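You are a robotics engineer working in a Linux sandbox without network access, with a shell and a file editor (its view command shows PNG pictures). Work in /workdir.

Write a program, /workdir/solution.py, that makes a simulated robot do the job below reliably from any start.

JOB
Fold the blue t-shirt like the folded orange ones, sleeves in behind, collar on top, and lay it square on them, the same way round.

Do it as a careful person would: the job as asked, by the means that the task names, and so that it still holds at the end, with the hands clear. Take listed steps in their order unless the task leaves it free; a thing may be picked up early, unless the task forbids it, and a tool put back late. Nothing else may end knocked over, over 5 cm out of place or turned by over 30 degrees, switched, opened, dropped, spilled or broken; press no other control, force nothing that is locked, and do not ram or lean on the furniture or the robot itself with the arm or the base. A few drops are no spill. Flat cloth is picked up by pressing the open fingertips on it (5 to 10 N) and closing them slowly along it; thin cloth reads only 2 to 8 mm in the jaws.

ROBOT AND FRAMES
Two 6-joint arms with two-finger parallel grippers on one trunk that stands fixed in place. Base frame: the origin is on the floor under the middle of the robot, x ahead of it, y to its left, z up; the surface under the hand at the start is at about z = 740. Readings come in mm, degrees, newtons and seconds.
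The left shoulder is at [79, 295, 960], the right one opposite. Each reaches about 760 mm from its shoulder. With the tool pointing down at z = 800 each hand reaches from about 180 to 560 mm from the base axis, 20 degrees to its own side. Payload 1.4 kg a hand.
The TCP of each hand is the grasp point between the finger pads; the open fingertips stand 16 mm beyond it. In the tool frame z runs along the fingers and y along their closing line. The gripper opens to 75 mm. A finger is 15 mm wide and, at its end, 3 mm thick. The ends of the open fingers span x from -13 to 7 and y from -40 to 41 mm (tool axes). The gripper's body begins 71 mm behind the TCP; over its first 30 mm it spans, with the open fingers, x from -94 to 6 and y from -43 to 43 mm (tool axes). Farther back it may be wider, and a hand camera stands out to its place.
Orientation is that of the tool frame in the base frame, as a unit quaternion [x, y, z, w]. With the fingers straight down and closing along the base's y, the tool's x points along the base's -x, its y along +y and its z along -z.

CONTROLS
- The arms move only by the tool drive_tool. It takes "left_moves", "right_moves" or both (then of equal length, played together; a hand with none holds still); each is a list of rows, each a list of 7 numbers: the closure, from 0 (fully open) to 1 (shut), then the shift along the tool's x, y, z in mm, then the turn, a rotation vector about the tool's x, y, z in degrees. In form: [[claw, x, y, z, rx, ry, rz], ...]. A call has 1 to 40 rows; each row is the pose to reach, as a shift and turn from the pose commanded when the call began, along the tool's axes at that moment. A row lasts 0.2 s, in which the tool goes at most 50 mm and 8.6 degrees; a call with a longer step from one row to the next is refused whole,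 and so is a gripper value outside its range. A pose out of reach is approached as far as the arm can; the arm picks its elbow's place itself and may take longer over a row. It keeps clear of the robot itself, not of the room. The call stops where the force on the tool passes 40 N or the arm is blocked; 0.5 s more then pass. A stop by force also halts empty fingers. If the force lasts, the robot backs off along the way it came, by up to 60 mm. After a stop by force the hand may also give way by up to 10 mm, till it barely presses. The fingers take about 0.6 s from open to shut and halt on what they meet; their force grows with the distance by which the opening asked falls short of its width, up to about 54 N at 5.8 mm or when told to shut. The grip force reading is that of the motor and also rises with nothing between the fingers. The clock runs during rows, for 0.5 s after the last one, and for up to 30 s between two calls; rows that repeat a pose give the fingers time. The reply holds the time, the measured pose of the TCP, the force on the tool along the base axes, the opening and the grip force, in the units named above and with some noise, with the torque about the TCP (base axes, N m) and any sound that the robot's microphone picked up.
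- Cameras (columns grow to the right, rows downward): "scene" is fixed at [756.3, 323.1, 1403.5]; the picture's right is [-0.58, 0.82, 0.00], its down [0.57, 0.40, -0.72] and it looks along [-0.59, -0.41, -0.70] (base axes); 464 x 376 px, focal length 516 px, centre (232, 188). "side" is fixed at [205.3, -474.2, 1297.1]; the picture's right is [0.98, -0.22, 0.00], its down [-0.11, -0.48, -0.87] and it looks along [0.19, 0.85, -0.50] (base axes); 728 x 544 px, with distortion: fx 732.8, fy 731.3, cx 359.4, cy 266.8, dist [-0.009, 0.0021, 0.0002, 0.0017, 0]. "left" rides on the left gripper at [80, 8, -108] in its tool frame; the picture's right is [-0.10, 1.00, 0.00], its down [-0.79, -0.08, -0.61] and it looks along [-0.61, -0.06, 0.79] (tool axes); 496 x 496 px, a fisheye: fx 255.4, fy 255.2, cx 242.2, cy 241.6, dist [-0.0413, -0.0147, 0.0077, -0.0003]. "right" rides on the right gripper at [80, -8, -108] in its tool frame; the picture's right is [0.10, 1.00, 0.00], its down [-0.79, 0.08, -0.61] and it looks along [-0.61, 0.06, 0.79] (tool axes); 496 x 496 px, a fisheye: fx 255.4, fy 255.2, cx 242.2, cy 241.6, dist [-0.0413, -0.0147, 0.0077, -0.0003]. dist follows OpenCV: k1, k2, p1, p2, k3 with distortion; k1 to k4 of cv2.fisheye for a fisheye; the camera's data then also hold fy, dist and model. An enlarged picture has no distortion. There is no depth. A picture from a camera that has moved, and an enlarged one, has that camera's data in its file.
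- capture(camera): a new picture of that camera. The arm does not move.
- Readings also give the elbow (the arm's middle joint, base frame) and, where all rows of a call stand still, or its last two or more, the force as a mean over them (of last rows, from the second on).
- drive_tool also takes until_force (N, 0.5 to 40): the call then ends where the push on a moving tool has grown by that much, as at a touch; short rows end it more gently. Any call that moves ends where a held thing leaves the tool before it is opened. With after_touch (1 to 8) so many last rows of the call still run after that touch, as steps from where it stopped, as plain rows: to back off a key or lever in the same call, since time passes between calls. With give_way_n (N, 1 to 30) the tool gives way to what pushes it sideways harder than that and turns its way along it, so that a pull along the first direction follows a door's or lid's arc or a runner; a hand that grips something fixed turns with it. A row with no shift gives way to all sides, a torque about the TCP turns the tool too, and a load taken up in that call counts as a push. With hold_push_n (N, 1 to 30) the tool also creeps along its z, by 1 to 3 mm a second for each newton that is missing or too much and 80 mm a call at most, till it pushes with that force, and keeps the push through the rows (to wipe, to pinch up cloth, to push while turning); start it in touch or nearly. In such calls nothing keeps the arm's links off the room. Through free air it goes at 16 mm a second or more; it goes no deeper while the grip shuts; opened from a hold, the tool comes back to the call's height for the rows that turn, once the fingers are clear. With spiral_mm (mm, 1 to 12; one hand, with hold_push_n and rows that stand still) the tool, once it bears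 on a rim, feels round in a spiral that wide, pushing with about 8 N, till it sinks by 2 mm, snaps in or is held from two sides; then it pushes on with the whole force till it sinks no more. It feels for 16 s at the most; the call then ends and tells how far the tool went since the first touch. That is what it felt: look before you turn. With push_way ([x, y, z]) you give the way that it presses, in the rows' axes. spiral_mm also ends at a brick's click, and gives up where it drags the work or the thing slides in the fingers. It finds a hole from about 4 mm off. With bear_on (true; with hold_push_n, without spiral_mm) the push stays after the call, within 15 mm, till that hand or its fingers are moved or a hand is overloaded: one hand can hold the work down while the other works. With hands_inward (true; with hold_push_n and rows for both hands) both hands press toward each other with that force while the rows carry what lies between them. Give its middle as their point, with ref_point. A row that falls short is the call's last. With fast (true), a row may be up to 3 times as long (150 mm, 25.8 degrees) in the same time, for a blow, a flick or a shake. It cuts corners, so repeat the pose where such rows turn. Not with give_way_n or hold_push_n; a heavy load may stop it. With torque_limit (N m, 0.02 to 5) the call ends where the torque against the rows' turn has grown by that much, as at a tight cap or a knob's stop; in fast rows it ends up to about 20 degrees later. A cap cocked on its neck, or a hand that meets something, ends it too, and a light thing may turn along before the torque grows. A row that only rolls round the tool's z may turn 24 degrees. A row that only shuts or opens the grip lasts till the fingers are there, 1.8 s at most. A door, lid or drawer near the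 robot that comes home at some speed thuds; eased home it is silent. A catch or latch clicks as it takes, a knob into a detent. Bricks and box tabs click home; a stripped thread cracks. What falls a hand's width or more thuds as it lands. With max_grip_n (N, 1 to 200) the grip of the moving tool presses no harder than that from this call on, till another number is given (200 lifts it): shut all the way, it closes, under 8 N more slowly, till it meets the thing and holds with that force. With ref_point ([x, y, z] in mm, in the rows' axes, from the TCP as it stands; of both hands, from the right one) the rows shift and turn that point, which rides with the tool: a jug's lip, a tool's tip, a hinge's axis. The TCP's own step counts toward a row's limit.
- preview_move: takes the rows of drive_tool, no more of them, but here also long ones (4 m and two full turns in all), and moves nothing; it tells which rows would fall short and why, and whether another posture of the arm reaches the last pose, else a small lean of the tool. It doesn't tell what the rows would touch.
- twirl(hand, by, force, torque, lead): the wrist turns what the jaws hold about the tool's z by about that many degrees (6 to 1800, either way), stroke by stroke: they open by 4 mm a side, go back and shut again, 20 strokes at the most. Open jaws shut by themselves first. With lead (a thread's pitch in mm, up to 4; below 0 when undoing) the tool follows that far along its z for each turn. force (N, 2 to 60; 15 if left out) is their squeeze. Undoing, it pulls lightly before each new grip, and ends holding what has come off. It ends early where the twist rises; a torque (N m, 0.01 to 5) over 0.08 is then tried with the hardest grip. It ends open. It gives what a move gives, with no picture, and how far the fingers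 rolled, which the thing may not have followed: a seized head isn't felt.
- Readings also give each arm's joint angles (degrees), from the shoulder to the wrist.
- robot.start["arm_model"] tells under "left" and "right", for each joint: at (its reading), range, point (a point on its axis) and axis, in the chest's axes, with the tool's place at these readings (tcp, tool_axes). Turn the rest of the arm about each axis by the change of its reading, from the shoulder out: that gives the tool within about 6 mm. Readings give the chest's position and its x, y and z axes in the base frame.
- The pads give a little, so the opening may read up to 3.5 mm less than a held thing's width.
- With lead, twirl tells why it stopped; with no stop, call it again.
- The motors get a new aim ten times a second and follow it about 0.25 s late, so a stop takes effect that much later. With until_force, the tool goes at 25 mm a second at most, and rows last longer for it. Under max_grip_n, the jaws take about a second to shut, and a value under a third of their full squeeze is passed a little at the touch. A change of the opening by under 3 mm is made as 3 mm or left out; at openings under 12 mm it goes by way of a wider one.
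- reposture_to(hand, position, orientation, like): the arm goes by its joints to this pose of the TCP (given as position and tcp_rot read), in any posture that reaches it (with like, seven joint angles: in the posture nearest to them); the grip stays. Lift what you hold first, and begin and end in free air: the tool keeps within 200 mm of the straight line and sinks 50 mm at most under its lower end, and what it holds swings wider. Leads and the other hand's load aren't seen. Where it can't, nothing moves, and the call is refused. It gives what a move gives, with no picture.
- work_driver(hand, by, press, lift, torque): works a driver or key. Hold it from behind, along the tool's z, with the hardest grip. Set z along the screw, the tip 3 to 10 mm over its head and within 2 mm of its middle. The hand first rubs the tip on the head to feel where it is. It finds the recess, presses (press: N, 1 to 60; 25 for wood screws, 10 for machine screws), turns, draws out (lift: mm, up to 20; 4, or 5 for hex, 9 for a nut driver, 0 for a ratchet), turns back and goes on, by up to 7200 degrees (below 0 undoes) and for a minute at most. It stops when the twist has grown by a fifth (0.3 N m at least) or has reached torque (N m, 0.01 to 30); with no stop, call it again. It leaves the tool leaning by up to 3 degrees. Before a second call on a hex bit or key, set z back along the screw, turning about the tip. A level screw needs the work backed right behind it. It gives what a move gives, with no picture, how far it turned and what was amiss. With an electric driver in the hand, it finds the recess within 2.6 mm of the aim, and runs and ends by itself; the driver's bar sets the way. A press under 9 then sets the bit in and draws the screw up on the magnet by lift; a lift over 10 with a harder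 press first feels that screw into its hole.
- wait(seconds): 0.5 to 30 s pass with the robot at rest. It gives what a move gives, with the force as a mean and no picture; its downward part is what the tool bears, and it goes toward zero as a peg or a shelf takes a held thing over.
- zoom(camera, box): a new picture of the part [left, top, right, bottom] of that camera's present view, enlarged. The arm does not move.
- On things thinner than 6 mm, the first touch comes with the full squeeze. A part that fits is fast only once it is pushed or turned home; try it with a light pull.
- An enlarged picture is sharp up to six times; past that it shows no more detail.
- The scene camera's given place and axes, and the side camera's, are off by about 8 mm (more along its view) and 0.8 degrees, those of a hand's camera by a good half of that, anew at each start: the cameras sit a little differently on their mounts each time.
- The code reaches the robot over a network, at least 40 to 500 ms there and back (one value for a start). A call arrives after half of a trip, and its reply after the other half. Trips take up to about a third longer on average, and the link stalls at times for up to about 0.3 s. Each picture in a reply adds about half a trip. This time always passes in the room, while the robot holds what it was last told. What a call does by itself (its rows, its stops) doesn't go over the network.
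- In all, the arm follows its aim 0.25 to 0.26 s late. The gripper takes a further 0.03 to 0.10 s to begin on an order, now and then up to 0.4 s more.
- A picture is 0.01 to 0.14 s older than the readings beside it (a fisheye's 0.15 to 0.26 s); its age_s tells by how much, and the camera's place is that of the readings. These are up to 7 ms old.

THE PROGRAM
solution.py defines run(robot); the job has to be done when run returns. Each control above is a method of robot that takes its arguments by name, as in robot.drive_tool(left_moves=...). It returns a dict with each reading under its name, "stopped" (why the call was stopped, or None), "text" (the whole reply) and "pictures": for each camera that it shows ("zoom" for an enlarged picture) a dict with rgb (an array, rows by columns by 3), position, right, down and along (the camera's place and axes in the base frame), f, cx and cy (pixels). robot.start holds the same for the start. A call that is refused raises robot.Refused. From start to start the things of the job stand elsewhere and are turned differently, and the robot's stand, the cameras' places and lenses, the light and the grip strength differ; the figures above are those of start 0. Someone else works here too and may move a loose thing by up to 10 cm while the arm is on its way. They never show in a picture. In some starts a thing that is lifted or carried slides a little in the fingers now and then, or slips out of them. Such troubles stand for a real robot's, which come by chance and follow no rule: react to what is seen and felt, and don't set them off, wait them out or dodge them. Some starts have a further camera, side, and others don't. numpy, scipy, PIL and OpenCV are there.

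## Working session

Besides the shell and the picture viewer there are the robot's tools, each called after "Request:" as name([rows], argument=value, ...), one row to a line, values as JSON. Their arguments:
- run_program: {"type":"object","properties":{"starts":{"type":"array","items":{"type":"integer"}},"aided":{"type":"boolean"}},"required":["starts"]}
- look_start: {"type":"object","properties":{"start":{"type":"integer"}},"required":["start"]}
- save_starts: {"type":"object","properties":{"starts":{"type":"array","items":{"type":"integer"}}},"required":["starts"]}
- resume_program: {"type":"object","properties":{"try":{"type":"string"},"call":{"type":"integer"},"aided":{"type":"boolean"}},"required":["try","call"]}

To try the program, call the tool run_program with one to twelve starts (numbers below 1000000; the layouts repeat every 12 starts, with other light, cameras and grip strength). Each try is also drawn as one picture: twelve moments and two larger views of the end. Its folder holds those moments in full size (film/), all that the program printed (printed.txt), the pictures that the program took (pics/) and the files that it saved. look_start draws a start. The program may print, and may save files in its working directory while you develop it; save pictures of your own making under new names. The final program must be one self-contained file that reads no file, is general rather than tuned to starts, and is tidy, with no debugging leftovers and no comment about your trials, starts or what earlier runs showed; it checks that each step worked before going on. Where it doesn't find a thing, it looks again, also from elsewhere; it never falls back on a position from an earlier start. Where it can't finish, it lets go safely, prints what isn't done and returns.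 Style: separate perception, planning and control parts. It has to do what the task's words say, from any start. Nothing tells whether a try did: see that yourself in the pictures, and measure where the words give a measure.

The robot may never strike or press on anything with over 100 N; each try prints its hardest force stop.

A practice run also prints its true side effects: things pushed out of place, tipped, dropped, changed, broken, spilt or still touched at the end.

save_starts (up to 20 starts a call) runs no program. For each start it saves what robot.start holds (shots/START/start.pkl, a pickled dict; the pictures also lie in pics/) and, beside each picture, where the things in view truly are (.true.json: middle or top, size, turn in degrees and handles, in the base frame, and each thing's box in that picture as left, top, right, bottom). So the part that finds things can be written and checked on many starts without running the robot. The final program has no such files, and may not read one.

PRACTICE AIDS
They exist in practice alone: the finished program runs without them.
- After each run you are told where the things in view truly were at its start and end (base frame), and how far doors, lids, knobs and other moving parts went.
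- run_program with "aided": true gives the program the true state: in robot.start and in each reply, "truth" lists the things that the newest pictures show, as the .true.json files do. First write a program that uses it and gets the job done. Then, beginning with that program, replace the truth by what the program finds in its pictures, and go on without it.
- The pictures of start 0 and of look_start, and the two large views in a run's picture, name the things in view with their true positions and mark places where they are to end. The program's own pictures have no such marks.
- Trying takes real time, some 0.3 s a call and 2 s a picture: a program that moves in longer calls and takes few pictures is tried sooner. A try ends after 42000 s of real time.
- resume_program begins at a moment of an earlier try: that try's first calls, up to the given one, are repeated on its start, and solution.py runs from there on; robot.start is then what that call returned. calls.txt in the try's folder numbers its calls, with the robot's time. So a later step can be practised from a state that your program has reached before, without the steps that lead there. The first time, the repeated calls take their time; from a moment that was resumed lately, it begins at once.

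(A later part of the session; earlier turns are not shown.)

```bash
cd /workdir; cat src/e_legs.py; cat dev/trial.py; cat solution.py
```

```text
# ======================================================================================
# Planning: the legs of looking, pinching, carrying and letting go
# ======================================================================================

QUICK, BRISK, GENTLE, CREEP = 470.0, 235.0, 120.0, 47.0  # mm per second
WIDE, NARROW = 75.0, 55.0  # openings for pinching a corner and a fold
GRIP = NARROW / 2  # cloth that a pinch takes up on either side
RUN_UP = 32.0  # how far from the pile a pushing hand comes down
TAUT = 10.0  # by so much the soft arms are told to spread beyond the cloth between them
FOLDED_LENGTH = 241.0
HALF_HANG = FOLDED_LENGTH - GRIP
SWEEP = [(25, -15, 80, 85, 90, 0), (5, -10, 85, 80, 70, 35), (10, 30, 60, 72, 90, -35), (-10, 15, 95, 55, 110, 0),
         (-60, -14, 85, 85, 90, -15), (35, 5, 85, 78, 100, 20)]  # joint angles from which to see the whole table


def survey_pose(hand, target):
    """High up and tipped so that the hand's camera has a clear view of the table toward `target`."""
    turn = min(-SIDE[hand] * outward(hand, target), 34.0)
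    return pose_at(hand, np.array([turn, -16.0, 85.0, 85.0, 90.0, 0.0]))


def parked(hand):
    """Out of the other arm's way."""
    return survey_pose(hand, shoulder(hand)[:2] + heading(15 * SIDE[hand]))


def overlook_pose(space, hand, target):
    """The pose from which the hand's camera sees all round `target` clear of the fingers, and most steeply."""
    way = outward(hand, target)
    radii, heights, tilts = (a.ravel() for a in np.meshgrid(np.arange(150, 620, 25), np.arange(180, 470, 40),
                                                            np.arange(0, 61, 10)))
    poses = sloping(hand, at_height(shoulder(hand)[:2] + radii[:, None] * heading(way), heights), way, tilts, 0)
    (seat, lens), axes = space.calibration.mounts[hand], axes_of(poses)
    lenses = (poses[:, :3] + axes @ seat)[:, None]
    rays = at_height(Rectangle(target, way, 350, 350).corners(), PILE_HEIGHT) - lenses
    seen = rays @ axes @ lens
    down = np.degrees(np.arctan2(seen[..., 1], seen[..., 2]))
    at_shelf = lenses + rays * (SHELF_HIGH[2] - lenses[..., 2:]) / rays[..., 2:]
    behind_shelf = np.minimum(SHELF_HIGH - at_shelf, at_shelf - SHELF_LOW)[..., :2].min(-1)
    costs = (np.maximum(abs(down + 28) - 20, 0).max(1) + 10 * unit(rays.mean(1))[:, 2]
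             + np.maximum(behind_shelf, 0).max(1) / 4 + np.maximum(6 - space.room(hand, poses)[0].min(-1), 0) ** 2)
    return poses[costs.argmin()]


@dataclass
class Span:
    """The line between the hands, or many such: its middle, the way it faces, its length and the hands' yaws on it."""
    middle: np.ndarray
    angle: float
    gap: float
    yaws: tuple = (0.0, 0.0)
    limit: float = 105.0  # how far a hand's yaw follows the line, from the way its arm points
    floor: float = 0.0  # the height of what lies under it
    tilts: tuple = (0.0, 0.0)  # of the hands, as they pinched

    @classmethod
    def between(cls, left, right):
        return cls((left + right) / 2, bearing(left - right) - 90, norm(left - right))

    @classmethod
    def held_by(cls, poses):
        span = cls.between(*(poses[hand][:2] for hand in HANDS))
        return replace(span, yaws=tuple(poses[hand][YAW] - span.angle for hand in HANDS),
                       tilts=tuple(poses[hand][TILT] for hand in HANDS))

    def place(self, hand, ahead=0.0):
        out = heading(self.angle)
        return self.middle + ahead * out + SIDE[hand] * self.gap / 2 * left_of(out)

    def moved(self, ahead=0.0, wider=0.0):
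        return replace(self, middle=self.middle + ahead * heading(self.angle), gap=self.gap + wider)

    def pick(self, index):
        return replace(self, middle=self.middle[index], angle=self.angle[index])

    def poses(self, space, height):
        places = [self.place(hand) for hand in HANDS]
        yaws = [natural_yaw(hand, place, self.angle + yaw, self.limit) for hand, place, yaw in zip(HANDS, places, self.yaws)]
        if self.gap < CLOSE_GAP:
            return space.settle_both(places, self.floor + height, yaws, self.tilts)
        return {hand: space.settle(hand, place, self.floor + height, yaw) for hand, place, yaw in zip(HANDS, places, yaws)}


def withdrawn(hand, pose, rise):
    """Higher by `rise`, and nearer to the shoulder if the arm is stretched."""
    out = pose[:2] - shoulder(hand)[:2]
    return pose + np.r_[-unit(out) * np.clip(norm(out) - 480, 0, rise), rise, 0, 0, 0]


def add_touch(route, poses, width, hover=100.0):
    """Down onto the cloth with open jaws, and press."""
    route.jaws(poses, width)
    route.move({hand: lifted(pose, hover) for hand, pose in poses.items()}, QUICK)
    route.move({hand: lifted(pose, 30) for hand, pose in poses.items()}, BRISK)
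    route.move(poses, CREEP, exact=True)
    for share in (0.5, 1.0):
        route.jaws(poses, width, share * PINCH_FORCE)
        route.pause(1)


def add_pinch(route, poses, width, slide=(0.0, 0.0)):
    """Press and shut, sliding by `slide` to end at the poses. A hand that reaches over the other comes down first."""
    slide = np.r_[slide, 0, 0, 0, 0]
    starts = {hand: pose - slide for hand, pose in poses.items()}
    if len(poses) > 1 and arms_gap(*(route.space.room(hand, starts[hand])[1] for hand in HANDS)) < 45:
        near, far = sorted(HANDS, key=lambda hand: poses[hand][0])
        aside = starts[near] + [-10, 120 * SIDE[near], 0, 0, 0, 0]
        route.jaws(HANDS, width)
        route.move({near: lifted(aside, 130), far: lifted(starts[far], 150)}, QUICK)
        route.move({near: lifted(aside, 60), far: lifted(starts[far], 100)}, BRISK)
        add_touch(route, {far: starts[far]}, width)
        add_touch(route, {near: starts[near]}, width, 45.0)
    else:
        add_touch(route, starts, width)
    for step in range(5):
        route.jaws(poses, width * (1 - step / 4), PINCH_FORCE + 0.5 * (step % 2))
        route.move({hand: pose + slide * min(step + 1, 4) / 4 for hand, pose in starts.items()}, exact=True)
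    route.pause(1)
    route.jaws(poses, 0.0)


def add_lift(route, height, wider=-4.0):
    """Straight up with what both hands have pinched."""
    route.shift(HANDS, [0, 0, 60], BRISK)
    held = replace(Span.held_by({hand: route.end(hand) for hand in HANDS}), limit=180.0)
    route.move(held.moved(wider=wider).poses(route.space, height), BRISK)


def add_carry(route, span, height, speed):
    """Bring what both hands have lifted to `span`, turning it on the way."""
    start, low = Span.held_by({hand: route.end(hand) for hand in HANDS}), route.end("left")[2] - TABLE_Z
    end = Span.held_by(span.poses(route.space, height))
    turn = wrap(end.angle - start.angle)
    rolls = np.add(end.yaws, end.angle) - np.add(start.yaws, start.angle) - turn
    for share in (0.25, 0.5, 0.75, 1.0):
        now = Span(start.middle + share * (span.middle - start.middle), start.angle + share * turn,
                   span.gap, start.yaws + share * rolls, 180.0, 0.0, start.tilts + share * np.subtract(end.tilts, start.tilts))
        route.move(now.poses(route.space, low + (span.floor + height - low) * min(1.5 * share, 1)), speed)


def add_shakes(route, span, height, count=2):
    here = span.poses(route.space, height)
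    for ahead in (55, -55) * count:
        route.move({hand: placed(here[hand], span.place(hand, ahead), height) for hand in HANDS}, 600.0)


def add_lay(route, span, travel, hang, rest, clearance=40.0):
    """Let the hanging cloth's end touch down `travel` ahead of `span`, draw it out from there and let go."""
    way = np.sign(travel)
    route.move(span.moved(travel).poses(route.space, hang + clearance), 1.5 * BRISK)
    route.pause(2)
    for ahead, height, speed in ((travel, hang, 200), (travel - 80 * way, hang - 50, 200), (55 * way, 50, 215), (0, rest, GENTLE)):
        route.move(span.moved(ahead).poses(route.space, height), speed)
    add_release(route, HANDS, -way * heading(span.angle))


def add_tuck(route, span, way):
    """Raise the pinched fold toward the body, which lies `way` of it, till the wing hangs; then lay it on the wing."""
    for ahead, height, speed in ((23, 75, BRISK), (73, 140, BRISK), (154, 176, BRISK), (154, 176, 0), (154, 136, BRISK),
                                 (48, 48, 190), (-2, 10, GENTLE)):
        if speed:
            route.move(span.moved(way * ahead, 12).poses(route.space, height), speed)
        else:
            route.pause(2)
    add_release(route, HANDS, -way * heading(span.angle))


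def add_halving(route, lay):
    """Lift the strip by its middle and lay it down doubled."""
    add_lift(route, HALF_HANG - 10, TAUT)
    add_carry(route, lay.span.moved(lay.travel), HALF_HANG + 40, BRISK)
    add_lay(route, lay.span, lay.travel, HALF_HANG, 15)


def add_stacking(route, held, lay, hang):
    """Peel the folded shirt off the table by its fold, and lay it on the pile, its collar first."""
    for ahead, height in ((15, 55), (70, 130), (130, hang - 15)):
        route.move(held.moved(ahead, TAUT).poses(route.space, height), BRISK)
    add_carry(route, lay.span.moved(lay.travel - 20), hang + 25, BRISK)
    add_lay(route, lay.span, lay.travel, hang, 15, 15)


def backed(pose):
    """The pose of a shoving hand before it meets the pile."""
    return pose + np.concatenate([RUN_UP * heading(pose[..., YAW]), 0 * pose[..., 2:]], -1)


def add_probe(route, hand, pose, width):
    """One hand comes down beside the pile and presses on the table."""
    route.jaws([hand], width)
    route.move({hand: route.space.settle(hand, pose[:2], 130, pose[YAW]), OTHER[hand]: parked(OTHER[hand])}, QUICK)
    add_touch(route, {hand: pose}, width, 45.0)


def add_shove(route, hand, poses):
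    """The fingers skim the table, push the pile's lowest shirt through the poses and draw back."""
    route.move({hand: backed(poses[0])}, CREEP, exact=True)
    for pose in poses:
        route.move({hand: pose}, 70.0, exact=True)
    route.pause(2)
    last = backed(poses[-1]) + [0, 0, 0, 0, 6, 0]
    route.move({hand: lifted(last, 10)}, GENTLE)
    route.move({hand: route.space.settle(hand, last[:2], 130, last[YAW])}, BRISK)


def add_tow(route, hand, stops):
    """Draw the pinched edge through `stops`, each a place, a height and the way in which the edge then leads."""
    yaw = route.end(hand)[YAW] - stops[0][2]
    for place, height, way in stops[1:]:
        route.move({hand: route.space.settle(hand, place, height, natural_yaw(hand, place, yaw + way, 105))}, 140.0)
    add_release(route, [hand], heading(stops[-1][2]))


def add_release(route, hands, away, width=40.0, sweep=35.0):
    """Open so that the inner finger stays put, and stroke the held edge down with it."""
    for opening, slide in ((0.0, width / 4), (width / 2, width / 4), (width, 0.0)):
        route.jaws(hands, opening)
        route.shift(hands, np.r_[slide * away, 0])
    route.shift(hands, np.r_[sweep * away, 0], 2 * CREEP)
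    route.shift(hands, [0, 0, 30], BRISK)
    route.move({hand: withdrawn(hand, route.end(hand), 60) for hand in hands}, 1.5 * BRISK)


def add_lowering(route, hand, span):
    """One hand, alone with the hanging shirt, draws it down along the span so that each hand can reach one end."""
    route.jaws([OTHER[hand]], OPENING)
    route.move({OTHER[hand]: parked(OTHER[hand])}, QUICK)
    far, near = span.place(OTHER[hand], 70), span.place(hand, 70)
    for place, height, speed in ((route.end(hand)[:2], 400, BRISK), (far, 470, BRISK), (far, 400, BRISK),
                                 (near + 40 * unit(far - near), 60, BRISK), (near, 25, GENTLE)):
        out = place - shoulder(hand)[:2]
        place = shoulder(hand)[:2] + unit(out) * np.clip(norm(out), 280, 590)
        route.move({hand: route.space.settle(hand, place, height, natural_yaw(hand, place, route.end(hand)[YAW], 30))}, speed)
    route.jaws([hand], OPENING)
    route.pause(2)
    route.move({hand: withdrawn(hand, route.end(hand), 100)}, BRISK)
"""dev wrapper: runs the job with logs, drawings and saved states"""
from dbg import *
import sol
from sol import *
from kit import mine
def mosaic(pictures,centre,z,half=380,cell=1.5):
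    g=Grid(centre-half,centre+half,cell);best=np.full(g.shape,-1e9);im=np.zeros((*g.shape,3),np.float32)
    for p in pictures:
        px=g.pixels(p,z);ok=sample(~grow(shrink(p.robot(),2),4),px)>.9
        w=np.where(ok,-norm(g.points-p.position[:2])*(1 if p.fisheye is not None else .3),-1e8);u=w>best;im[u]=sample(p.rgb,px)[u];best[u]=w[u]
    im=np.clip(im*1.25,0,255).astype(np.uint8)[...,::-1].transpose(1,0,2)[::-1,::-1].copy()
    return im,lambda P:np.round(g.shape[0]-1-g.to_cells(np.asarray(P)[...,:2])[...,::-1]).astype(np.int32)
def slim(p): return dict(hand=p.hand,joints=p.joints,rgb=p.rgb,cx=p.centre[0],cy=p.centre[1],f=p.focal[0],fy=p.focal[1],dist=p.fisheye,model='fisheye' if p.fisheye is not None else '',position=p.position,axes=p.axes)
def fat(d):
    p=Picture(d['hand'],d,d['joints']);p.position,p.axes=d['position'],d['axes'];return p
def f0(x): return np.round(x).astype(int).tolist()
def rect(r): return f'c{f0(r.centre)} a{r.angle:.1f} L{r.length:.0f} W{r.width:.0f}'
class View:
    "the newest top view, drawn on as plans are made"
    im=None
    @classmethod
    def save(c):
        if c.im is not None: cv2.imwrite(c.name,c.im)
    @classmethod
    def poly(c,P,col=(0,0,255),closed=True):
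        if c.im is not None: cv2.polylines(c.im,[c.T(P)],closed,col,1);c.save()
    @classmethod
    def mark(c,p,t='',col=(0,255,0)):
        if c.im is not None: q=tuple(c.T(p).tolist());cv2.circle(c.im,q,3,col,-1);cv2.putText(c.im,t,(q[0]+5,q[1]-3),0,.45,col,1);c.save()
    @classmethod
    def text(c,t):
        if c.im is not None: c.line+=16;cv2.putText(c.im,t,(4,c.line),0,.5,(0,0,0),3);cv2.putText(c.im,t,(4,c.line),0,.5,(255,255,255),1);c.save()
_Survey=sol.Survey
class Survey(_Survey):
    def __init__(s,pictures,*a): super().__init__(pictures,*a);s.pictures=pictures
sol.Survey=Survey
def wrapfn(owner,name,after):
    old=getattr(owner,name)
    def new(*a,**k): t=time.time();r=old(*a,**k);after(r,*a,**k);return r
    setattr(owner,name,new)
def said(*a): log('>>',*a)
def _lie(r,s,survey,laid):
    said('lie score',round(s.spread.score),'origin',f0(s.spread.origin),'angle',round(s.spread.angle),'wings',round(s.wing(1),2),round(s.wing(-1),2),'face',survey.face_up);View.poly(s.spread.on_table(SHIRT));View.text(f'fit {s.spread.score:.0f}')
wrapfn(sol.Lie,'__init__',_lie)
def _spreading(r,s,lie,holds,start):
    if not r: return said('NO HOLD')
    h,poses,lay,col=r;said('HOLD',h.kind,round(h.cost,1),'rank',[id(x) for x in holds].index(id(h)),'gap',round(norm(h.spots[0]-h.spots[1])),'slack',h.slack,'lay',f0(lay.span.middle),lay.span.angle,round(lay.travel),round(lay.cost,1),col,'| first',[(x.kind,round(float(x.cost),1)) for x in holds[:5]]);View.text(f'{h.kind} {h.cost:.1f} {col or ""} {lay.travel:.0f}')
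wrapfn(sol.Planner,'spreading',_spreading)
wrapfn(sol.Planner,'packet_lay',lambda r,*a:said('packet lay',f0(r.span.middle),r.span.angle,round(r.travel),round(r.cost,1),f0(r.span.yaws)))

wrapfn(_Survey,'box',lambda r,s,up:(said('box',rect(r),'ragged',round(r.outside(s.outline).max()),round(r.outside(s.outline).min())),View.poly(r.corners(),(0,255,255)),View.text(rect(r))))
wrapfn(_Survey,'frame',lambda r,s,up:said('frame',rect(r)))
wrapfn(sol.Planner,'pile_lay',lambda r,*a:said('pile lay',f0(r[0].span.middle),round(float(r[0].span.angle)),round(r[0].span.gap),round(r[1])))
def prof(S,B): return [round(np.ptp(S.shape.stretch(B.point(a*B.length,0),left_of(B.along)))) for a in(-.42,-.2,0,.2,.38)]
def _flaw(name):
    def f(r,S,B,*a): said(name,round(float(r),2),'w',prof(S,B),'bounds',f0(S.bounds(B)),'out',round(B.outside(S.outline).max()),'fill',round(S.area/np.ptp(S.bounds(B),axis=0).prod(),2),'print',f0(B.local(S.print_centre)));View.text(f'{name} {r:.2f}')
    wrapfn(sol,name,f)
for n in('strip_flaw','packet_flaw','stack_flaw'): _flaw(n)
class Trial(Job):
    def __init__(s,robot):
        super().__init__(robot);s.robot=robot;s.k=0;s.step='start'
    def survey(s,poses,colour,heights):
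        S=super().survey(poses,colour,heights);s.k+=1;b=blue(s.robot.truth);tag=f'{s.k:02d}_{s.step}_{colour.__name__}'
        pickle.dump(dict(pictures=[slim(p) for p in S.pictures],table=s.calibration.table,heights=heights,truth=s.robot.truth,pile=s.space.pile,laid=s.laid,yaw=bearing(mine(s.calibration,[1,0,0])),call=s.robot.n),open(f'look_{tag}.pkl','wb'))
        small=heights!=FLAT and s.step!='halve'
        View.im,View.T=mosaic(S.pictures,S.centre if S.found else np.array([450,0.]),TABLE_Z+heights[-1],*((200,.8) if small else (375,1.5)));View.name=f'top_{tag}.png';View.line=0;View.text(f's{start_no()} {tag}')
        if S.found: View.poly(S.outline,(255,255,255))
        if colour is Picture.blue:
            if s.space.pile: View.poly(s.space.pile.corners(),(0,128,255))
            if b and 'own_corners' in b:
                for p,n in zip(b['own_corners']+[b['neck']],['H0','H1','S0','S1','N']): View.mark(mine(s.calibration,p),n,(0,255,255))
        said('LOOK',tag,'area',int(S.area),'print',int(S.print_area),'cut',S.cut_off,'centre',f0(S.centre) if S.found else None,{k:v for k,v in (b or {}).items() if k in('lies_open','top_z')+(() if heights==FLAT else('corners',))})
        if heights not in(FLAT,FOLDED): said('truth',[(t['name'][:8],f0(mine(s.calibration,t['centre'])),t.get('yaw'),t.get('tilt')) for t in s.robot.seen if 'shirt' in t['name']])
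        return S
    def pinch(s,poses,*a):
        for h,p in poses.items(): View.mark(p,h[0].upper())
        try: super().pinch(poses,*a)
        finally: said('pinch',*[(h[0],f0(p[[0,1,3,4]]),'err',f0((s.arms.pose(h)-p)[:3]),s.arms.opening(h)) for h,p in poses.items()])
    def pull_taut(s,span,height): r=super().pull_taut(span,height);said('taut',round(span.gap),'->',round(r));return r
    def tow(s,t):
        said('tow',t.hand,[(f0(p),round(h),round(float(w))) for p,h,w in t.stops]);View.poly(np.array([p for p,_,_ in t.stops]),(0,255,0),False);super().tow(t)
    def shove(s,t):
        said('shove',t.pusher,'from',rect(s.space.pile),'to',rect(t.end),'goal',rect(t.goal),f0(t.poses[0]),f0(t.poses[-1]));View.poly(t.poses,(0,255,0),False);super().shove(t)
    def look_at_pile(s,*a): super().look_at_pile(*a);said('pile',rect(s.space.pile))
    def set_down(s): said('SET DOWN',traceback.format_exc(limit=-2));super().set_down()
    def store(s,name):
        d={k:v for k,v in s.__dict__.items() if k not in('arms','robot','planner','space','store')};d.update(aims=s.arms.aims,row=s.arms.row,pile=s.space.pile,next=name)
        pickle.dump(d,open(f'state_{s.robot.n:03d}_{name}.pkl','wb'))
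def stepper(name):
    def step(s,*a):
        if not a or name=='spread': s.store(name)
        s.step=name;said('STEP',name,'call',s.robot.n,'t',s.arms.reply['time_s']);return getattr(Job,name)(s,*a)
    step.__name__=name;setattr(Trial,name,step)
for n in ('fetch','spread','tuck','halve','stack','inspect','restore'): stepper(n)
class Timeout(BaseException): pass
def trial(robot,state=None,limit=7200,cls=None):
    robot=Spy(robot)
    if state: robot.start={**robot.start,'pictures':pickle.load(open('/workdir/shots/0/start.pkl','rb'))['pictures']}
    job=(cls or Trial)(robot);sol.print=lambda *a:said('PRINT',*a);t0=time.time();store=job.store
    def timed(name):
        store(name)
        if time.time()-t0>limit and name in('spread','fetch'): raise Timeout
    job.store=timed
    try:
        if state:
            d=pickle.load(open(f'/workdir/runs/{state}.pkl','rb'));job.calibration=job.arms.calibration=job.space.calibration=d.pop('calibration')
            job.arms.aims,job.arms.row,job.space.pile,first=(d.pop(k) for k in('aims','row','pile','next'));job.__dict__.update(d);job.laid=job.laid if hasattr(job.laid,'ends') else None;job.planner=Planner(job.space);robot.n=int(state.split('state_')[1][:3])
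            job.go_on(getattr(job,first))
        else: job.do()
        said('DONE',job.undone,job.pile_astray)
    except Timeout: said('TIMEOUT')
    except Exception: said('FAILED',traceback.format_exc())
    said('END',robot.truth);print(open('log.txt').read().count('STEP'),'steps',[l for l in open('log.txt') if l.startswith('>> ') and l[3:7] in('DONE','TIME','FAIL')])
_rows=sol.Route.rows
def rows(s):
    try: return _rows(s)
    except Unreachable:
        least,P=s._bend();m=s.space.margins(P);m[~np.array(s.slack).any((1,2))]=9;k,j=np.unravel_index(m.argmin(),m.shape)
        t=f"NO ROOM point {k}/{len(P)} {[h+n for h in 'LR' for n in ('1','2','3','4','5','6','body','below')][j] if j<16 else 'arms'} {least:.1f} {f0(P[k])} from {f0(P[0])} to {f0(P[-1])}"
        (said if 'runs' in os.getcwd() else print)(t);raise
sol.Route.rows=rows
import sys
sys.path.insert(0,'/workdir/dev')
def run(robot):
    import trial, sol
    n=trial.start_no()
    sol.HALVING_GAP=(112.,98.)[n%2]; sol.STACKING_GAP=(100.,82.)[n//2%2]
    old=sol.packet_flaw
    def lenient(*a):
        r=old(*a); return min(r,0.99) if r<2.2 else r
    sol.packet_flaw=lenient
    trial.trial(robot,limit=4500)
```

```bash
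cd /workdir; cat src/d_plan.py src/g_control.py
```

```text
# ======================================================================================
# Planning: where the arms can be, and routes for both of them
# ======================================================================================

SHELF_LOW, SHELF_HIGH = np.array([-200.0, -437.0, 600.0]), np.array([163.0, 437.0, 862.0])
MAST, MAST_RADIUS, UPPER_ARM_RADIUS = np.array([-40.0, 0.0]), 27.0, 48.0
# Balls that wrap an arm: the link that carries each, its place from that link's end, and its radius.
BALLS = np.array([[1, 0, 0, 0, 51], [2, -200, 0, -8, 34], [2, -155, -10, -3, 32], [2, -101, -5, 4, 27],
                  [2, -51, -11, -1, 27], [2, 12, -10, -3, 42], [3, 2, 3, -7, 38], [3, 64, 5, -1, 42],
                  [4, -10, 42, -76, 20], [4, -10, -51, -68, 16], [4, -88, 35, -84, 12], [4, -88, -52, -78, 12],
                  [4, -40, 0, -121, 30], [4, 33, 0, -123, 12], [4, 83, 8, -130, 18],
                  [4, -2, 35, -15, 12], [4, -7, -34, -18, 14]], float)
ABOVE_FINGERS = slice(0, -2)
BERTH = BALLS[:, 4] + np.r_[18, 8, 8, 8, 8, np.zeros(len(BALLS) - 5)]  # elbow and forearm need more from the other arm
CLOSE_GAP = 250.0  # hands nearer to each other than this have to slope apart
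PINCH_FORCE = 7.0


class Unreachable(Failure):
    """The arms cannot go where a plan wants them."""


def arm_balls(hand, q):
    points, axes = arm_chain(hand, q)
    links, places = BALLS[:, 0].astype(int), BALLS[:, 1:4] * [1, SIDE[hand], 1]
    return points[..., links, :] + (axes[..., links, :, :] @ places[..., None])[..., 0]


def body_gap(hand, balls):
    """How far an arm keeps from the shelf that carries it, from the mast and from its own upper arm."""
    shelf = norm(np.maximum(np.maximum(SHELF_LOW - balls, balls - SHELF_HIGH), 0))
    gaps = np.minimum(shelf, norm(balls[..., :2] - MAST) - MAST_RADIUS)
    out, way = balls - shoulder(hand), balls[..., :1, :] - shoulder(hand)
    share = np.clip((out * way).sum(-1) / (way * way).sum(-1), -0.4, 1)
    own = np.where(BALLS[:, 0] > 2, norm(out - share[..., None] * way) - UPPER_ARM_RADIUS, np.inf)
    return (np.minimum(gaps, own) - BALLS[:, 4]).min(-1)


def arms_gap(left, right):
    squares = ((left ** 2).sum(-1)[..., :, None] + (right ** 2).sum(-1)[..., None, :]
               - 2 * left @ np.swapaxes(right, -1, -2))
    return (np.sqrt(np.maximum(squares, 0)) - BERTH[:, None] - BERTH).min((-1, -2))


def lean_share(height):
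    """How much of a slope may go into leaning: none for a pinch, little near the table."""
    return np.clip(height / 120, 0.3, 1.0) if height else 0.0


def sloping(hand, points, yaws, slopes, share):
    """Poses whose fingers slope away from the shoulder."""
    off = np.radians(outward(hand, points) - yaws)
    tilts = slopes * (np.cos(off) if share else 1.0)
    return np.stack(np.broadcast_arrays(*np.moveaxis(points, -1, 0), yaws, tilts, share * slopes * np.sin(off)), -1)


@dataclass
class Stance:
    """Poses of a hand at one place, with what each costs and the balls round the arm as it touches and as it presses."""
    poses: np.ndarray
    costs: np.ndarray
    balls: np.ndarray


class Space:
    """Tells how much room the arms have: in their joints, from the robot, the table and the pile."""

    def __init__(self, calibration, pile=None):
        self.calibration, self.pile = calibration, pile

    def room(self, hand, poses, push=0.0):
        """Margins of one arm, scaled so that 0 is just enough and 5 is ample, and the balls round it."""
        joints = joints_for(hand, poses)
        readings = joints - self.calibration.errors[hand][:6]
        if push:
            joints = readings = readings + yielding(hand, joints, push)
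        balls = arm_balls(hand, (joints + readings) / 2)
        below = balls[..., 2] - TABLE_Z + 8 * push
        if self.pile:
            below = np.minimum(below, np.maximum(below - PILE_HEIGHT, self.pile.outside(balls)))
        gaps = [(body_gap(hand, arm_balls(hand, readings)) - 4) / 2,
                ((below - BALLS[:, 4])[..., ABOVE_FINGERS].min(-1) - 4) / 2]
        return np.concatenate([joint_margins(readings) - 2, np.stack(gaps, -1)], -1), balls

    def margins(self, poses):
        """All margins for poses of both hands, which stand side by side in the last axis but one."""
        (left, left_balls), (right, right_balls) = (self.room(hand, poses[..., i, :]) for i, hand in enumerate(HANDS))
        return np.concatenate([left, right, (arms_gap(left_balls, right_balls)[..., None] - 6) / 4], -1)

    def ground(self, place):
        return PILE_HEIGHT if self.pile and self.pile.outside(place) < 5 else 0.0

    def settle(self, hand, place, height, yaw):
        """The pose at this place and yaw that slopes just enough to leave the arm room."""
        slopes = np.arange(0.0, 86.0, 5.0)
        poses = sloping(hand, at_height(place, height), natural_yaw(hand, place, yaw), slopes, lean_share(height))
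        return poses[np.argmax(np.minimum(self.room(hand, poses)[0].min(-1), 9) - slopes / 30)]

    def settle_both(self, places, height, yaws, held_tilts):
        """Likewise for two hands so near that they could meet. A change of tilt wrings the cloth; a lean only bends it."""
        tilts, leans = (a.ravel() for a in np.meshgrid(np.arange(-50.0, 81, 5), lean_share(height) * np.arange(-70.0, 71, 7)))
        stances = []
        for hand, place, yaw, held in zip(HANDS, places, yaws, held_tilts):
            poses = np.stack(np.broadcast_arrays(*at_height(place, height), yaw, tilts, leans), -1)
            margins, balls = self.room(hand, poses)
            costs = ((tilts - held) / 40) ** 2 + (leans / 70) ** 2 + (np.maximum(7 - margins.min(-1), 0) / 3) ** 2
            best = np.argsort(costs)[:130]
            stances.append(Stance(poses[best], costs[best], balls[best]))
        left, right = stances
        costs = left.costs[:, None] + right.costs + (np.maximum(36 - arms_gap(left.balls[:, None], right.balls), 0) / 14) ** 2
        i, j = np.unravel_index(costs.argmin(), costs.shape)
        return {"left": left.poses[i], "right": right.poses[j]}

    def stance(self, hand, place, closing, play, wish=None, slide=(0.0, 0.0), tilt=0.0):
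        """The ways to pinch at `place`, closing within `play` of `closing`; those near the yaw `wish` and `tilt` cost less."""
        senses, turns, tilts = (a.ravel() for a in np.meshgrid([-90, 90], np.linspace(-play, play, 2 * (play // 10) + 1),
                                                               np.arange(0, 46, 5.0)))
        ground = self.ground(place)
        poses = sloping(hand, at_height(place, ground), natural_yaw(hand, place, closing + senses + turns), 0, 0)
        poses[:, TILT] = tilts
        (free, balls), (pressed, pressed_balls) = self.room(hand, poses), self.room(hand, poses, PINCH_FORCE)
        least = np.minimum(free, pressed).min(-1)
        if any(slide):
            least = np.minimum(least, self.room(hand, poses - np.r_[slide, 0, 0, 0, 0])[0].min(-1))
        if self.pile and not ground:
            least = np.minimum(least, (self.pile.outside(balls[:, -2:]).min(-1) - 14) / 2)
        costs = abs(tilts - tilt) / 45 + (turns / (play + 10)) ** 2 + np.maximum(6 - least, 0) / 4
        if wish is not None:
            costs += np.clip(abs(wrap(poses[:, YAW] - wish)) - play, 0, 70) / 40
        good = np.nonzero(least > 1.5)[0]
        good = good[np.argsort(costs[good])[:80]]
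        return Stance(poses[good], costs[good], np.stack([balls[good], pressed_balls[good]], 1))

    def together(self, places, closings, play, wishes=(None, None), slide=(0.0, 0.0), tilts=(0.0, 0.0)):
        """The cost and the poses of the best way for both hands to pinch at once; no poses if there is none."""
        left, right = (self.stance(*asked, play, wish, slide, tilt)
                       for *asked, wish, tilt in zip(HANDS, places, closings, wishes, tilts))
        gaps = arms_gap(left.balls[:, None, :, None], right.balls[:, None]).min((-1, -2))
        costs = np.where(gaps > 7, left.costs[:, None] + right.costs + np.maximum(25 - gaps, 0) / 12, np.inf)
        if not np.isfinite(costs).any():
            return np.inf, None
        i, j = np.unravel_index(costs.argmin(), costs.shape)
        return costs[i, j], {"left": left.poses[i], "right": right.poses[j]}


class Reach:
    """A table of the room that an arm has, by place and direction, in the best of some poses."""

    GRID, STEP = Grid((-210, -1020), (840, 1050), 30.0), 15.0

    def __init__(self, space, hand, poses_for, push=0.0):
        ways = np.arange(0.0, 360.0 + self.STEP, self.STEP)
        near = abs(norm(self.GRID.points - shoulder(hand)[:2]) - 480) < 350
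        self.table = np.full((*self.GRID.shape, len(ways)), -30.0)
        for poses in poses_for(self.GRID.points[near][:, None], ways):
            self.table[near] = np.maximum(self.table[near], space.room(hand, poses, push)[0].min(-1))

    def cost(self, places, *ways):
        """Nothing where the arm has ample room in one of these directions, and much where it has none."""
        cells = np.moveaxis(self.GRID.to_cells(np.atleast_2d(places)), -1, 0)[::-1]
        margin = np.max([ndimage.map_coordinates(self.table, np.broadcast_arrays(*cells, way % 360 / self.STEP),
                                                 order=1, mode="nearest") for way in ways], 0)
        return np.maximum(6 - margin, 0) / 5 + 1.5 * np.clip(2.5 - margin, 0, 12)


@functools.lru_cache(None)
def holding_reach(calibration, hand, height):
    """The reach, by yaw, of a hand that holds cloth at this height or pinches it on the table."""
    def poses_for(places, yaws):
        for slope in (0.0, 15.0, 30.0, 45.0, 60.0) if height < 100 else (40.0, 60.0, 80.0):
            yield sloping(hand, at_height(places, height), yaws, slope, lean_share(height))

    return Reach(Space(calibration), hand, poses_for, 0.0 if height else PINCH_FORCE)


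ROW_SECONDS = 0.2
TURN_SPEED, LADEN_TURN_SPEED = 100.0, 60.0  # degrees per second; the soft wrists trail in quick turns


def lifted(pose, by):
    return pose + [0, 0, by, 0, 0, 0]


def placed(pose, place, height):
    return np.r_[at_height(place, height), pose[3:]]


@dataclass
class Row:
    """Both hands' poses, openings and downward pushes at the end of one row of the drive."""
    poses: np.ndarray
    widths: np.ndarray
    pushes: np.ndarray


class Route:
    """A path of both hands, put together leg by leg; `rows` bends it to where the arms can be."""

    def __init__(self, space, start):
        self.space = space
        self.wish, self.slack, self.legs = [start.poses], [np.zeros((2, 6))], []
        self.widths, self.pushes = start.widths.copy(), np.zeros(2)

    def end(self, hand):
        return self.wish[-1][HANDS.index(hand)]

    def jaws(self, hands, width, push=0.0):
        """The opening and the push for the legs that follow."""
        for hand in hands:
            self.widths[HANDS.index(hand)], self.pushes[HANDS.index(hand)] = width, push

    def move(self, goals, speed=300.0, exact=False):
        """Straight to `goals`, in one row at least; the turn of the tools may give unless `exact`."""
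        start = self.wish[-1]
        goal = np.array([goals.get(hand, self.end(hand)) for hand in HANDS])
        count = int(max(norm(goal[:, :3] - start[:, :3]).max() / 40, abs(goal - start)[:, 3:].max() / 12)) + 1
        for poses in np.linspace(start, goal, count + 1)[1:]:
            self.wish.append(poses)
            self.slack.append(np.array([self._slack(pose, width, push > 0 or (exact and hand in goals))
                                        for hand, pose, width, push in zip(HANDS, poses, self.widths, self.pushes)]))
        self.legs.append((len(self.wish) - 1 - count, len(self.wish), speed, self.widths.copy(), self.pushes.copy()))

    def shift(self, hands, by, speed=300.0, exact=False):
        self.move({hand: self.end(hand) + np.r_[by, 0, 0, 0] for hand in hands}, speed, exact)

    def pause(self, rows):
        for _ in range(rows):
            self.legs.append((len(self.wish) - 1, len(self.wish), 1.0, self.widths.copy(), self.pushes.copy()))

    @staticmethod
    def _slack(pose, width, exact):
        """How far a pose may stray: a hand that holds cloth keeps its place, a low one its level."""
        if exact:
            return np.zeros(6)
        aloft = np.clip((pose[2] - TABLE_Z - 20) / 120, 0, 1)
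        shift = 30.0 * max(aloft - 0.6, 0) / 0.4 if width > 0 else 0.0
        return np.array([shift, shift, shift / 2, 6 + 9 * aloft, 8 + 14 * aloft, 0.5 + 20 * aloft])

    def _bend(self):
        """The poses nearest to the wished ones that leave the arms room, changing smoothly."""
        wish, slack = np.array(self.wish), np.array(self.slack)
        count = len(wish)
        steps = sparse.kron(sparse.diags([1.0, -1.0], [0, 1], (count - 1, count)), sparse.eye(12))
        steps = steps @ sparse.diags((slack / [8, 8, 8, 5, 5, 5]).ravel())
        keep = sparse.eye(12 * count) + steps.T @ steps
        probes = np.r_[np.zeros((1, 12)), 0.01 * np.eye(12)].reshape(13, 1, 2, 6)
        x, best = np.zeros_like(wish), (-np.inf, wish)
        for attempt in range(24):
            margins = self.space.margins(wish + slack * (x + probes))
            least = margins[0][slack.any((1, 2))].min(initial=9.0)
            best = max(best, (least, wish + slack * x), key=lambda found: found[0])
            if least > 3.5 or (attempt > 9 and best[0] > 1.5):
                break
            wants = 1.5 * np.logaddexp(0, 5 - margins)
            slopes = np.moveaxis(wants[1:] - wants[0], 0, -1) / 0.01
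            blocks = np.swapaxes(slopes, 1, 2) @ slopes
            curvature = keep + sparse.bsr_matrix((blocks, np.arange(count), np.arange(count + 1)))
            step = spsolve(curvature.tocsc(), keep @ x.ravel() + (slopes * wants[0][..., None]).sum(1).ravel())
            x -= np.clip(step.reshape(x.shape), -0.8, 0.8) * (1.0 if attempt < 6 else 0.5)
        return best

    def possible(self):
        return self._bend()[0] > 0.5

    def rows(self):
        least, poses = self._bend()
        if least < 0:
            raise Unreachable("the arms have no room for this move")
        rows = []
        for first, end, speed, widths, pushes in self.legs:
            leg = poses[first:end]
            steps = np.diff(leg, axis=0)
            turn_speed = TURN_SPEED if widths.any() or norm(leg[0, 0, :3] - leg[0, 1, :3]) > CLOSE_GAP else LADEN_TURN_SPEED
            seconds = np.maximum(norm(steps[..., :3]) / speed, norm(steps[..., 3:]) / turn_speed).max(-1, initial=1e-6)
            clock = np.r_[0.0, np.cumsum(seconds)]
            for moment in np.linspace(0, clock[-1], int(clock[-1] / ROW_SECONDS) + 2)[1:]:
                pose = [np.interp(moment, clock, track) for track in leg.reshape(-1, 12).T]
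                rows.append(Row(np.reshape(pose, (2, 6)), widths, pushes))
        return rows


# ======================================================================================
# Control: the arms and their cameras
# ======================================================================================

MAX_ROWS, MAX_CALL_TURN, PLAIN_SHIFT, PLAIN_TURN = 40, 160.0, 49.5, 8.5


class Stopped(Failure):
    """A move did not run to its end."""


class Arms:
    """Plays rows of true poses on the robot, and takes pictures with the hands' cameras."""

    def __init__(self, robot, calibration):
        self.robot, self.calibration = robot, calibration
        self.space = Space(calibration)
        self.reply = robot.start
        self.aims = [self._read_frame(hand) for hand in HANDS]
        self.take_bearings()

    def _read_frame(self, hand):
        return (np.array(self.reply[hand + "_position"], float),
                Rotation.from_quat(self.reply[hand + "_tcp_rot"]).as_matrix())

    def _read_joints(self, hand):
        return np.delete(np.array(self.reply[hand + "_joint angles"], float), 2)

    def pose(self, hand):
        return self.calibration.true_pose(hand, self._read_joints(hand))

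    def opening(self, hand):
        return self.reply[hand + "_grip_width"]

    def holds_cloth(self, hand):
        return 1.2 < self.opening(hand) < 16

    def take_bearings(self):
        """Go on from where the hands truly are."""
        widths = np.array([min(self.opening(hand), OPENING) for hand in HANDS])
        self.row = Row(np.array([self.pose(hand) for hand in HANDS]), widths * (widths > 16), np.zeros(2))

    def picture(self, hand, box=None):
        if box is None:
            data = self.robot.capture(camera=hand)["pictures"][hand]
        else:
            data = self.robot.zoom(camera=hand, box=box)["pictures"]["zoom"]
        return self.calibration.locate(Picture(hand, data, self._read_joints(hand)))

    @contextlib.contextmanager
    def route(self, rise=0.0):
        """A route from where the hands are, to be filled with legs; it is played, higher by `rise`, as the block ends."""
        route = Route(self.space, self.row)
        yield route
        self.play([replace(row, poses=lifted(row.poses, rise)) for row in route.rows()])

    def open_jaws(self):
        self.reply = self.robot.drive_tool(left_moves=[[0.0] * 7] * 3, right_moves=[[0.0] * 7] * 3)
        self.take_bearings()

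    def _aims(self, row):
        """The TCP frames to command so that the soft arms truly stand and push as the row says."""
        aims = []
        for hand, pose, push in zip(HANDS, row.poses, row.pushes):
            joints = joints_for(hand, pose)
            tip, axes = tool_frame(hand, self.calibration.readings_for(hand, joints) + yielding(hand, joints, push))
            aims.append((tip - FINGERTIP * axes[:, 2], axes))
        return aims

    def play(self, rows):
        while rows:
            moves, aims, fast = ([], []), self.aims, False
            for row in rows[:MAX_ROWS]:
                ahead = self._aims(row)
                turns = [turn_between(old[1], new[1]) for old, new in zip(self.aims, ahead)]
                if norm(np.array(turns)).max() > MAX_CALL_TURN:
                    break
                for i, (place, axes) in enumerate(ahead):
                    origin, frame = self.aims[i]
                    fast |= norm(place - aims[i][0]) > PLAIN_SHIFT or norm(turn_between(aims[i][1], axes)) > PLAIN_TURN
                    moves[i].append(np.r_[1 - row.widths[i] / OPENING, frame.T @ (place - origin), turns[i]].tolist())
                aims = ahead
            self._drive(moves, bool(fast), aims, rows[len(moves[0]) - 1])
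            rows = rows[len(moves[0]):]

    def _drive(self, moves, fast, aims, last):
        preview = self.robot.preview_move(left_moves=moves[0], right_moves=moves[1])["text"]
        if "fall short" in preview:
            raise Unreachable(preview)
        self.reply = self.robot.drive_tool(left_moves=moves[0], right_moves=moves[1], fast=fast)
        self.aims, self.row = aims, last
        if self.reply["stopped"] or "out of reach" in self.reply["text"]:
            self.aims = [self._read_frame(hand) for hand in HANDS]
            self.take_bearings()
            raise Stopped(self.reply["stopped"] or "a hand fell short")
```

```bash
cd /workdir; cat dev/ff.py dev/looks.py dev/seqs.sh dev/brief.sh dev/dry3.py dev/dry2.py; ls runs | grep 032
```

```text
"first/second fold landing analysis"
import sys,re;sys.path.insert(0,'/workdir/dev')
from looks import *
import trial;trial.said=lambda *a:0
from multiprocessing import Pool
def load(f):
    d=pickle.load(open(f,'rb'));S=Survey([fat(p) for p in d['pictures']],d['table'],Picture.blue,d['heights']);b=blue(d['truth']);T=np.array(b['own_corners']+[b['neck']]+b['corners'])[:,:2]@rot_z(d['yaw'])[:2,:2].T;return d,S,T
def one(run):
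    out=[];txt=open(run+'/log.txt').read().split('>> LOOK ')[1:]
    for a,b in zip(txt,txt[1:]):
        if '_tuck_' not in b[:12] or '>> pinch' not in a: continue
        (d0,S0,T0),(d1,S1,T1)=[load(f'{run}/look_{x.split()[0]}.pkl') for x in(a,b)]
        P=[(np.array(eval(p))[:2],np.array(eval(e))[:2]) for p,e in re.findall(r"\('[lr]', (\[.*?\]), 'err', (\[.*?\])",a)[-2:]]
        L0,L1=Lie(S0,d0['laid']),Lie(S1,d1['laid']);P.sort(key=lambda p:L0.spread.own(p[0])[1]);side=np.sign(L0.spread.own(P[0][0])[0]);ax0=side*L0.spread.across;ax1=side*L1.spread.across
        hs=np.linspace(40,420,12);e=np.array([S1.shape.stretch(L1.spread.on_table((0,v)),ax1) for v in hs]);line=np.polyfit(hs,e[:,1],1)
        pu0,pu1=side*L0.spread.own(S0.print_centre)[0],side*L1.spread.own(S1.print_centre)[0]
        hem0=S0.shape.stretch(P[0][0]+10*L0.spread.up,ax0)[1]
        out.append(f"{run[-2:]}.{b[:2]} trail {int(np.sign(d1['laid'].trail[0])):2} before: print u {pu0:4.0f} neck u {side*L0.spread.own(T0[4])[0]:4.0f} hemflap {hem0:3.0f} err {P[0][1]@ax0:3.0f} {P[1][1]@ax0:3.0f} | after hem {line[1]:4.0f} top {np.polyval(line,462):4.0f} e {f0(e[[0,3,6,9,11],1])} print u {pu1:4.0f} neck u {side*L1.spread.own(T1[4])[0]:4.0f} free {f0(e[[0,3,6],0])} H {f0(np.sort(side*L1.spread.own(T1[:2])[:,0]))} pa {S1.print_area:.0f}")
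    return '\n'.join(out)
if __name__=='__main__':
    with Pool(2) as p:
        for x in p.imap(one,sorted(glob.glob(f'/workdir/runs/{sys.argv[1]}'))):
            if x: print(x)
"saved looks as surveys"
import glob,pickle,os,numpy as np
from trial import *
def load(f):
    d=pickle.load(open(f,'rb'));P=[fat(p) for p in d['pictures']];Z=[p for p in P if p.fisheye is None] or P
    S=Survey(Z,d['table'],Picture.blue,d['heights']);b=blue(d['truth'])
    T=None if not b or 'own_corners' not in b else (rot_z(d['yaw'])@np.array(b['own_corners']+[b['neck']],float).T).T[:,:2]
    return S,T,d
def find(run,k): return glob.glob(f'/workdir/runs/{run}/look_{k:02d}_*blue.pkl')[0]
#!/bin/bash
# seqs.sh out run starts...
o=$1;r=$2;shift 2;for s in "$@"; do python3 /workdir/dev/seq.py ${S:-250} ${C:-8} ${F:-1} ${r}_start$s; cp /tmp/m.png /tmp/_$s.png; done
python3 -c "
import cv2,sys,numpy as np
cv2.imwrite('$o',np.vstack([cv2.imread(f'/tmp/_{x}.png') for x in sys.argv[1:]]))" "$@"
#!/bin/bash
for d in "$@"; do echo "== $d"; grep '^>> \|^PREVIEW\|TEXT\|^[a-zA-Z.]*Error\|^sol\.' $d/log.txt | grep -v '>> END\|>> LOOK\|>> SET DOWN\|^sol\.' | sed 's/^>> //; s/ | first.*//' | cut -c1-${W:-170}; done
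"dry run of one spread step from saved masks: dry3.py pattern"
import sys,re,glob;sys.path.insert(0,'/workdir/dev')
from dry2 import *
import gal
from multiprocessing import Pool
class Dry3(Dry2):
    def __init__(s,state):
        d=pickle.load(open(state,'rb'));s.fake=Fake(0);s.fake.verbose=False;s.fake.p=dict(zip(HANDS,d['aims']));s.fake.start.update(s.fake.reply())
        s.calibration=d['calibration'];s.arms=Arms(s.fake,s.calibration);s.space=s.arms.space;s.space.pile=replace(d['pile'],length=244,width=213);s.arms.row=d['row'];s.planner=Planner(s.space);s.laid=s.pile_home=s.stacked=None;s.steps=s.lays=s.rounds=0;s.shapes=[];s.marks=[];s.whereabouts=d['whereabouts'];s.random=np.random.default_rng(0)
        s.fake.reply0=s.fake.reply;s.fake.reply=lambda:{**s.fake.reply0(),**{h+'_grip_width':5. if s.closed[h] else 60. for h in HANDS}};s.closed={h:False for h in HANDS}
        dr=s.fake.drive_tool
        def drive(**kw):
            for h in HANDS: s.closed[h]=kw[h+'_moves'][-1][0]>.95
            return dr(**kw)
        s.fake.drive_tool=drive
    def pinch(s,*a): Job.pinch(s,*a)
    def pull_taut(s,span,h): return min(Job.pull_taut(s,span,h),max(span.gap+40,420))
    def fetch(s,S): s.out.append('FETCH');return Job.fetch(s,S)
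J={}
def one(r):
    run=re.search(r'\d+_start\d+',r['f']).group()
    if run not in J: J[run]=Dry3(sorted(glob.glob(f'/workdir/runs/{run}/state*'))[0])
    j=J[run];j.out=[];trial.said=lambda *a:j.out.append(' '.join(map(str,a)).split('| first')[0]);S=gal.surv(r);l=r['laid'];t=time.time()
    if l is not None and not hasattr(l,'ends'): l=Laid(np.array([l.place(h) for h in HANDS]),np.array([4.8,4.8]),heading(l.angle)*np.sign((S.centre-l.middle)@heading(l.angle)))
    j.laid=l;j.whereabouts=S.centre
    try: j.arms.row.widths[:]=75;j.go({});t0=j.fake.t;Job.spread(j,S);j.out.append(f'sim {j.fake.t-t0:.0f}')
    except Failure as e: j.out.append('FAIL '+str(e)+' '+str([f.lineno for f in traceback.extract_tb(e.__traceback__)][:3]))
    return f"{r['f'][-40:-16]} {time.time()-t:.0f}s "+' | '.join(x for x in j.out if not x.startswith('lie'))
if __name__=='__main__':
    R=[r for r in pickle.load(open('/workdir/dev/masks.pkl','rb')) if any(re.search(p,r['f']) for p in sys.argv[1:])]
    with Pool(2) as p:
        for x in p.imap(one,R,4): print(x)
"""dry run of the end game from a saved strip"""
import sys;sys.path.insert(0,'/workdir/dev')
from dry import *
import trial
class Dry2(Job):
    def __init__(s,state,look):
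        d=pickle.load(open(f'/workdir/runs/{state}.pkl','rb'));s.fake=Fake(0);s.fake.verbose=False;s.fake.p=dict(zip(HANDS,d['aims']));s.fake.start.update(s.fake.reply())
        s.calibration=d['calibration'];s.arms=Arms(s.fake,s.calibration);s.space=s.arms.space;s.space.pile=d['pile'];s.arms.row=d['row'];s.planner=Planner(s.space);s.laid=s.pile_home=s.stacked=None;s.steps=s.lays=s.rounds=0;s.space.pile=replace(s.space.pile,length=244,width=213);s.shapes=[];s.marks=[];s.whereabouts=d['whereabouts']
        s.fake.reply0=s.fake.reply;s.fake.reply=lambda:{**s.fake.reply0(),**{h+'_grip_width':5. if s.closed[h] else 60. for h in HANDS}};s.closed={h:False for h in HANDS}
        dr=s.fake.drive_tool
        def drive(**kw):
            for h in HANDS: s.closed[h]=kw[h+'_moves'][-1][0]>.95
            return dr(**kw)
        s.fake.drive_tool=drive
        L=pickle.load(open(f'/workdir/runs/{look}.pkl','rb'));S=Survey([trial.fat(p) for p in L['pictures']],L['table'],Picture.blue,FOLDED);s.box=replace(S.box(S.print_centre-S.centre),length=470,width=204);print('strip',trial.rect(s.box))
        P=s.planner;pl=Planner.packet_lay
        def packet_lay(*a): s.pl=r=pl(*a);print('   packet',r.span.middle,r.span.angle,r.travel,round(r.cost,1),np.array(r.span.yaws));return r
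        Planner.packet_lay=packet_lay
    def look_at_pile(s,p): s.go(s.overlook(p));s.planner=Planner(s.space)
    def go(s,poses):
        with s.arms.route() as r: r.move({h:poses.get(h,survey_pose(h,s.whereabouts)) for h in HANDS},QUICK)
    def look_at_shirt(s,heights=FLAT):
        if heights==STACKED: s.box=s.space.pile
        s.go(s.overlook(s.whereabouts) if heights==STACKED else {});P=s.box.corners();s.shapes.append(P)
        return synth2(P,s.box.point(s.box.length/2-170,0))
    def spread(s,survey=None): print('   REJECTED');raise SystemExit
    def pinch(s,poses,*a):
        s.marks+=[p[:2] for p in poses.values()];print('      pinch',*[np.round(p[[0,1,3,4]]) for p in poses.values()]);super().pinch(poses,*a)
    def halve(s):
        r=super().halve()
        if r==s.stack: s.box=Rectangle(s.pl.span.moved(FOLDED_LENGTH/2-GRIP).middle,s.pl.span.angle,241,210)
        return r
    def shove(s,t): print('   shove',t.pusher,trial.rect(t.end));super().shove(t)
    def tow(s,t):
        super().tow(t);(a,_,w0),(b,_,w1)=t.stops[0],t.stops[-1];R=rot_z(w1-w0)[:2,:2];s.box=replace(s.box,centre=b+R@(s.box.centre-a),angle=s.box.angle+w1-w0)
        print('   tow',t.hand,a,round(w0),'->',b,round(w1));s.marks+=[p for p,_,_ in t.stops]
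    def set_down(s): print('   SET DOWN');traceback.print_exc(limit=-4);raise SystemExit
if __name__=='__main__':
    import glob
    st=sys.argv[1];last=lambda p:sorted(glob.glob(f'/workdir/runs/018_start{st}/{p}'))[0][14:-4]
    t=time.time();J=Dry2(last('state_*halve*'),last('look_*halve*'))
    try: J.go_on(J.halve)
    except SystemExit: pass
    print('  time',round(time.time()-t),'sim',round(J.fake.t))
032_start36
032_start37
032_start38
032_start39
032_start40
032_start41
032_start42
032_start43
032_start46
032_start48
032_start57
032_start59
```

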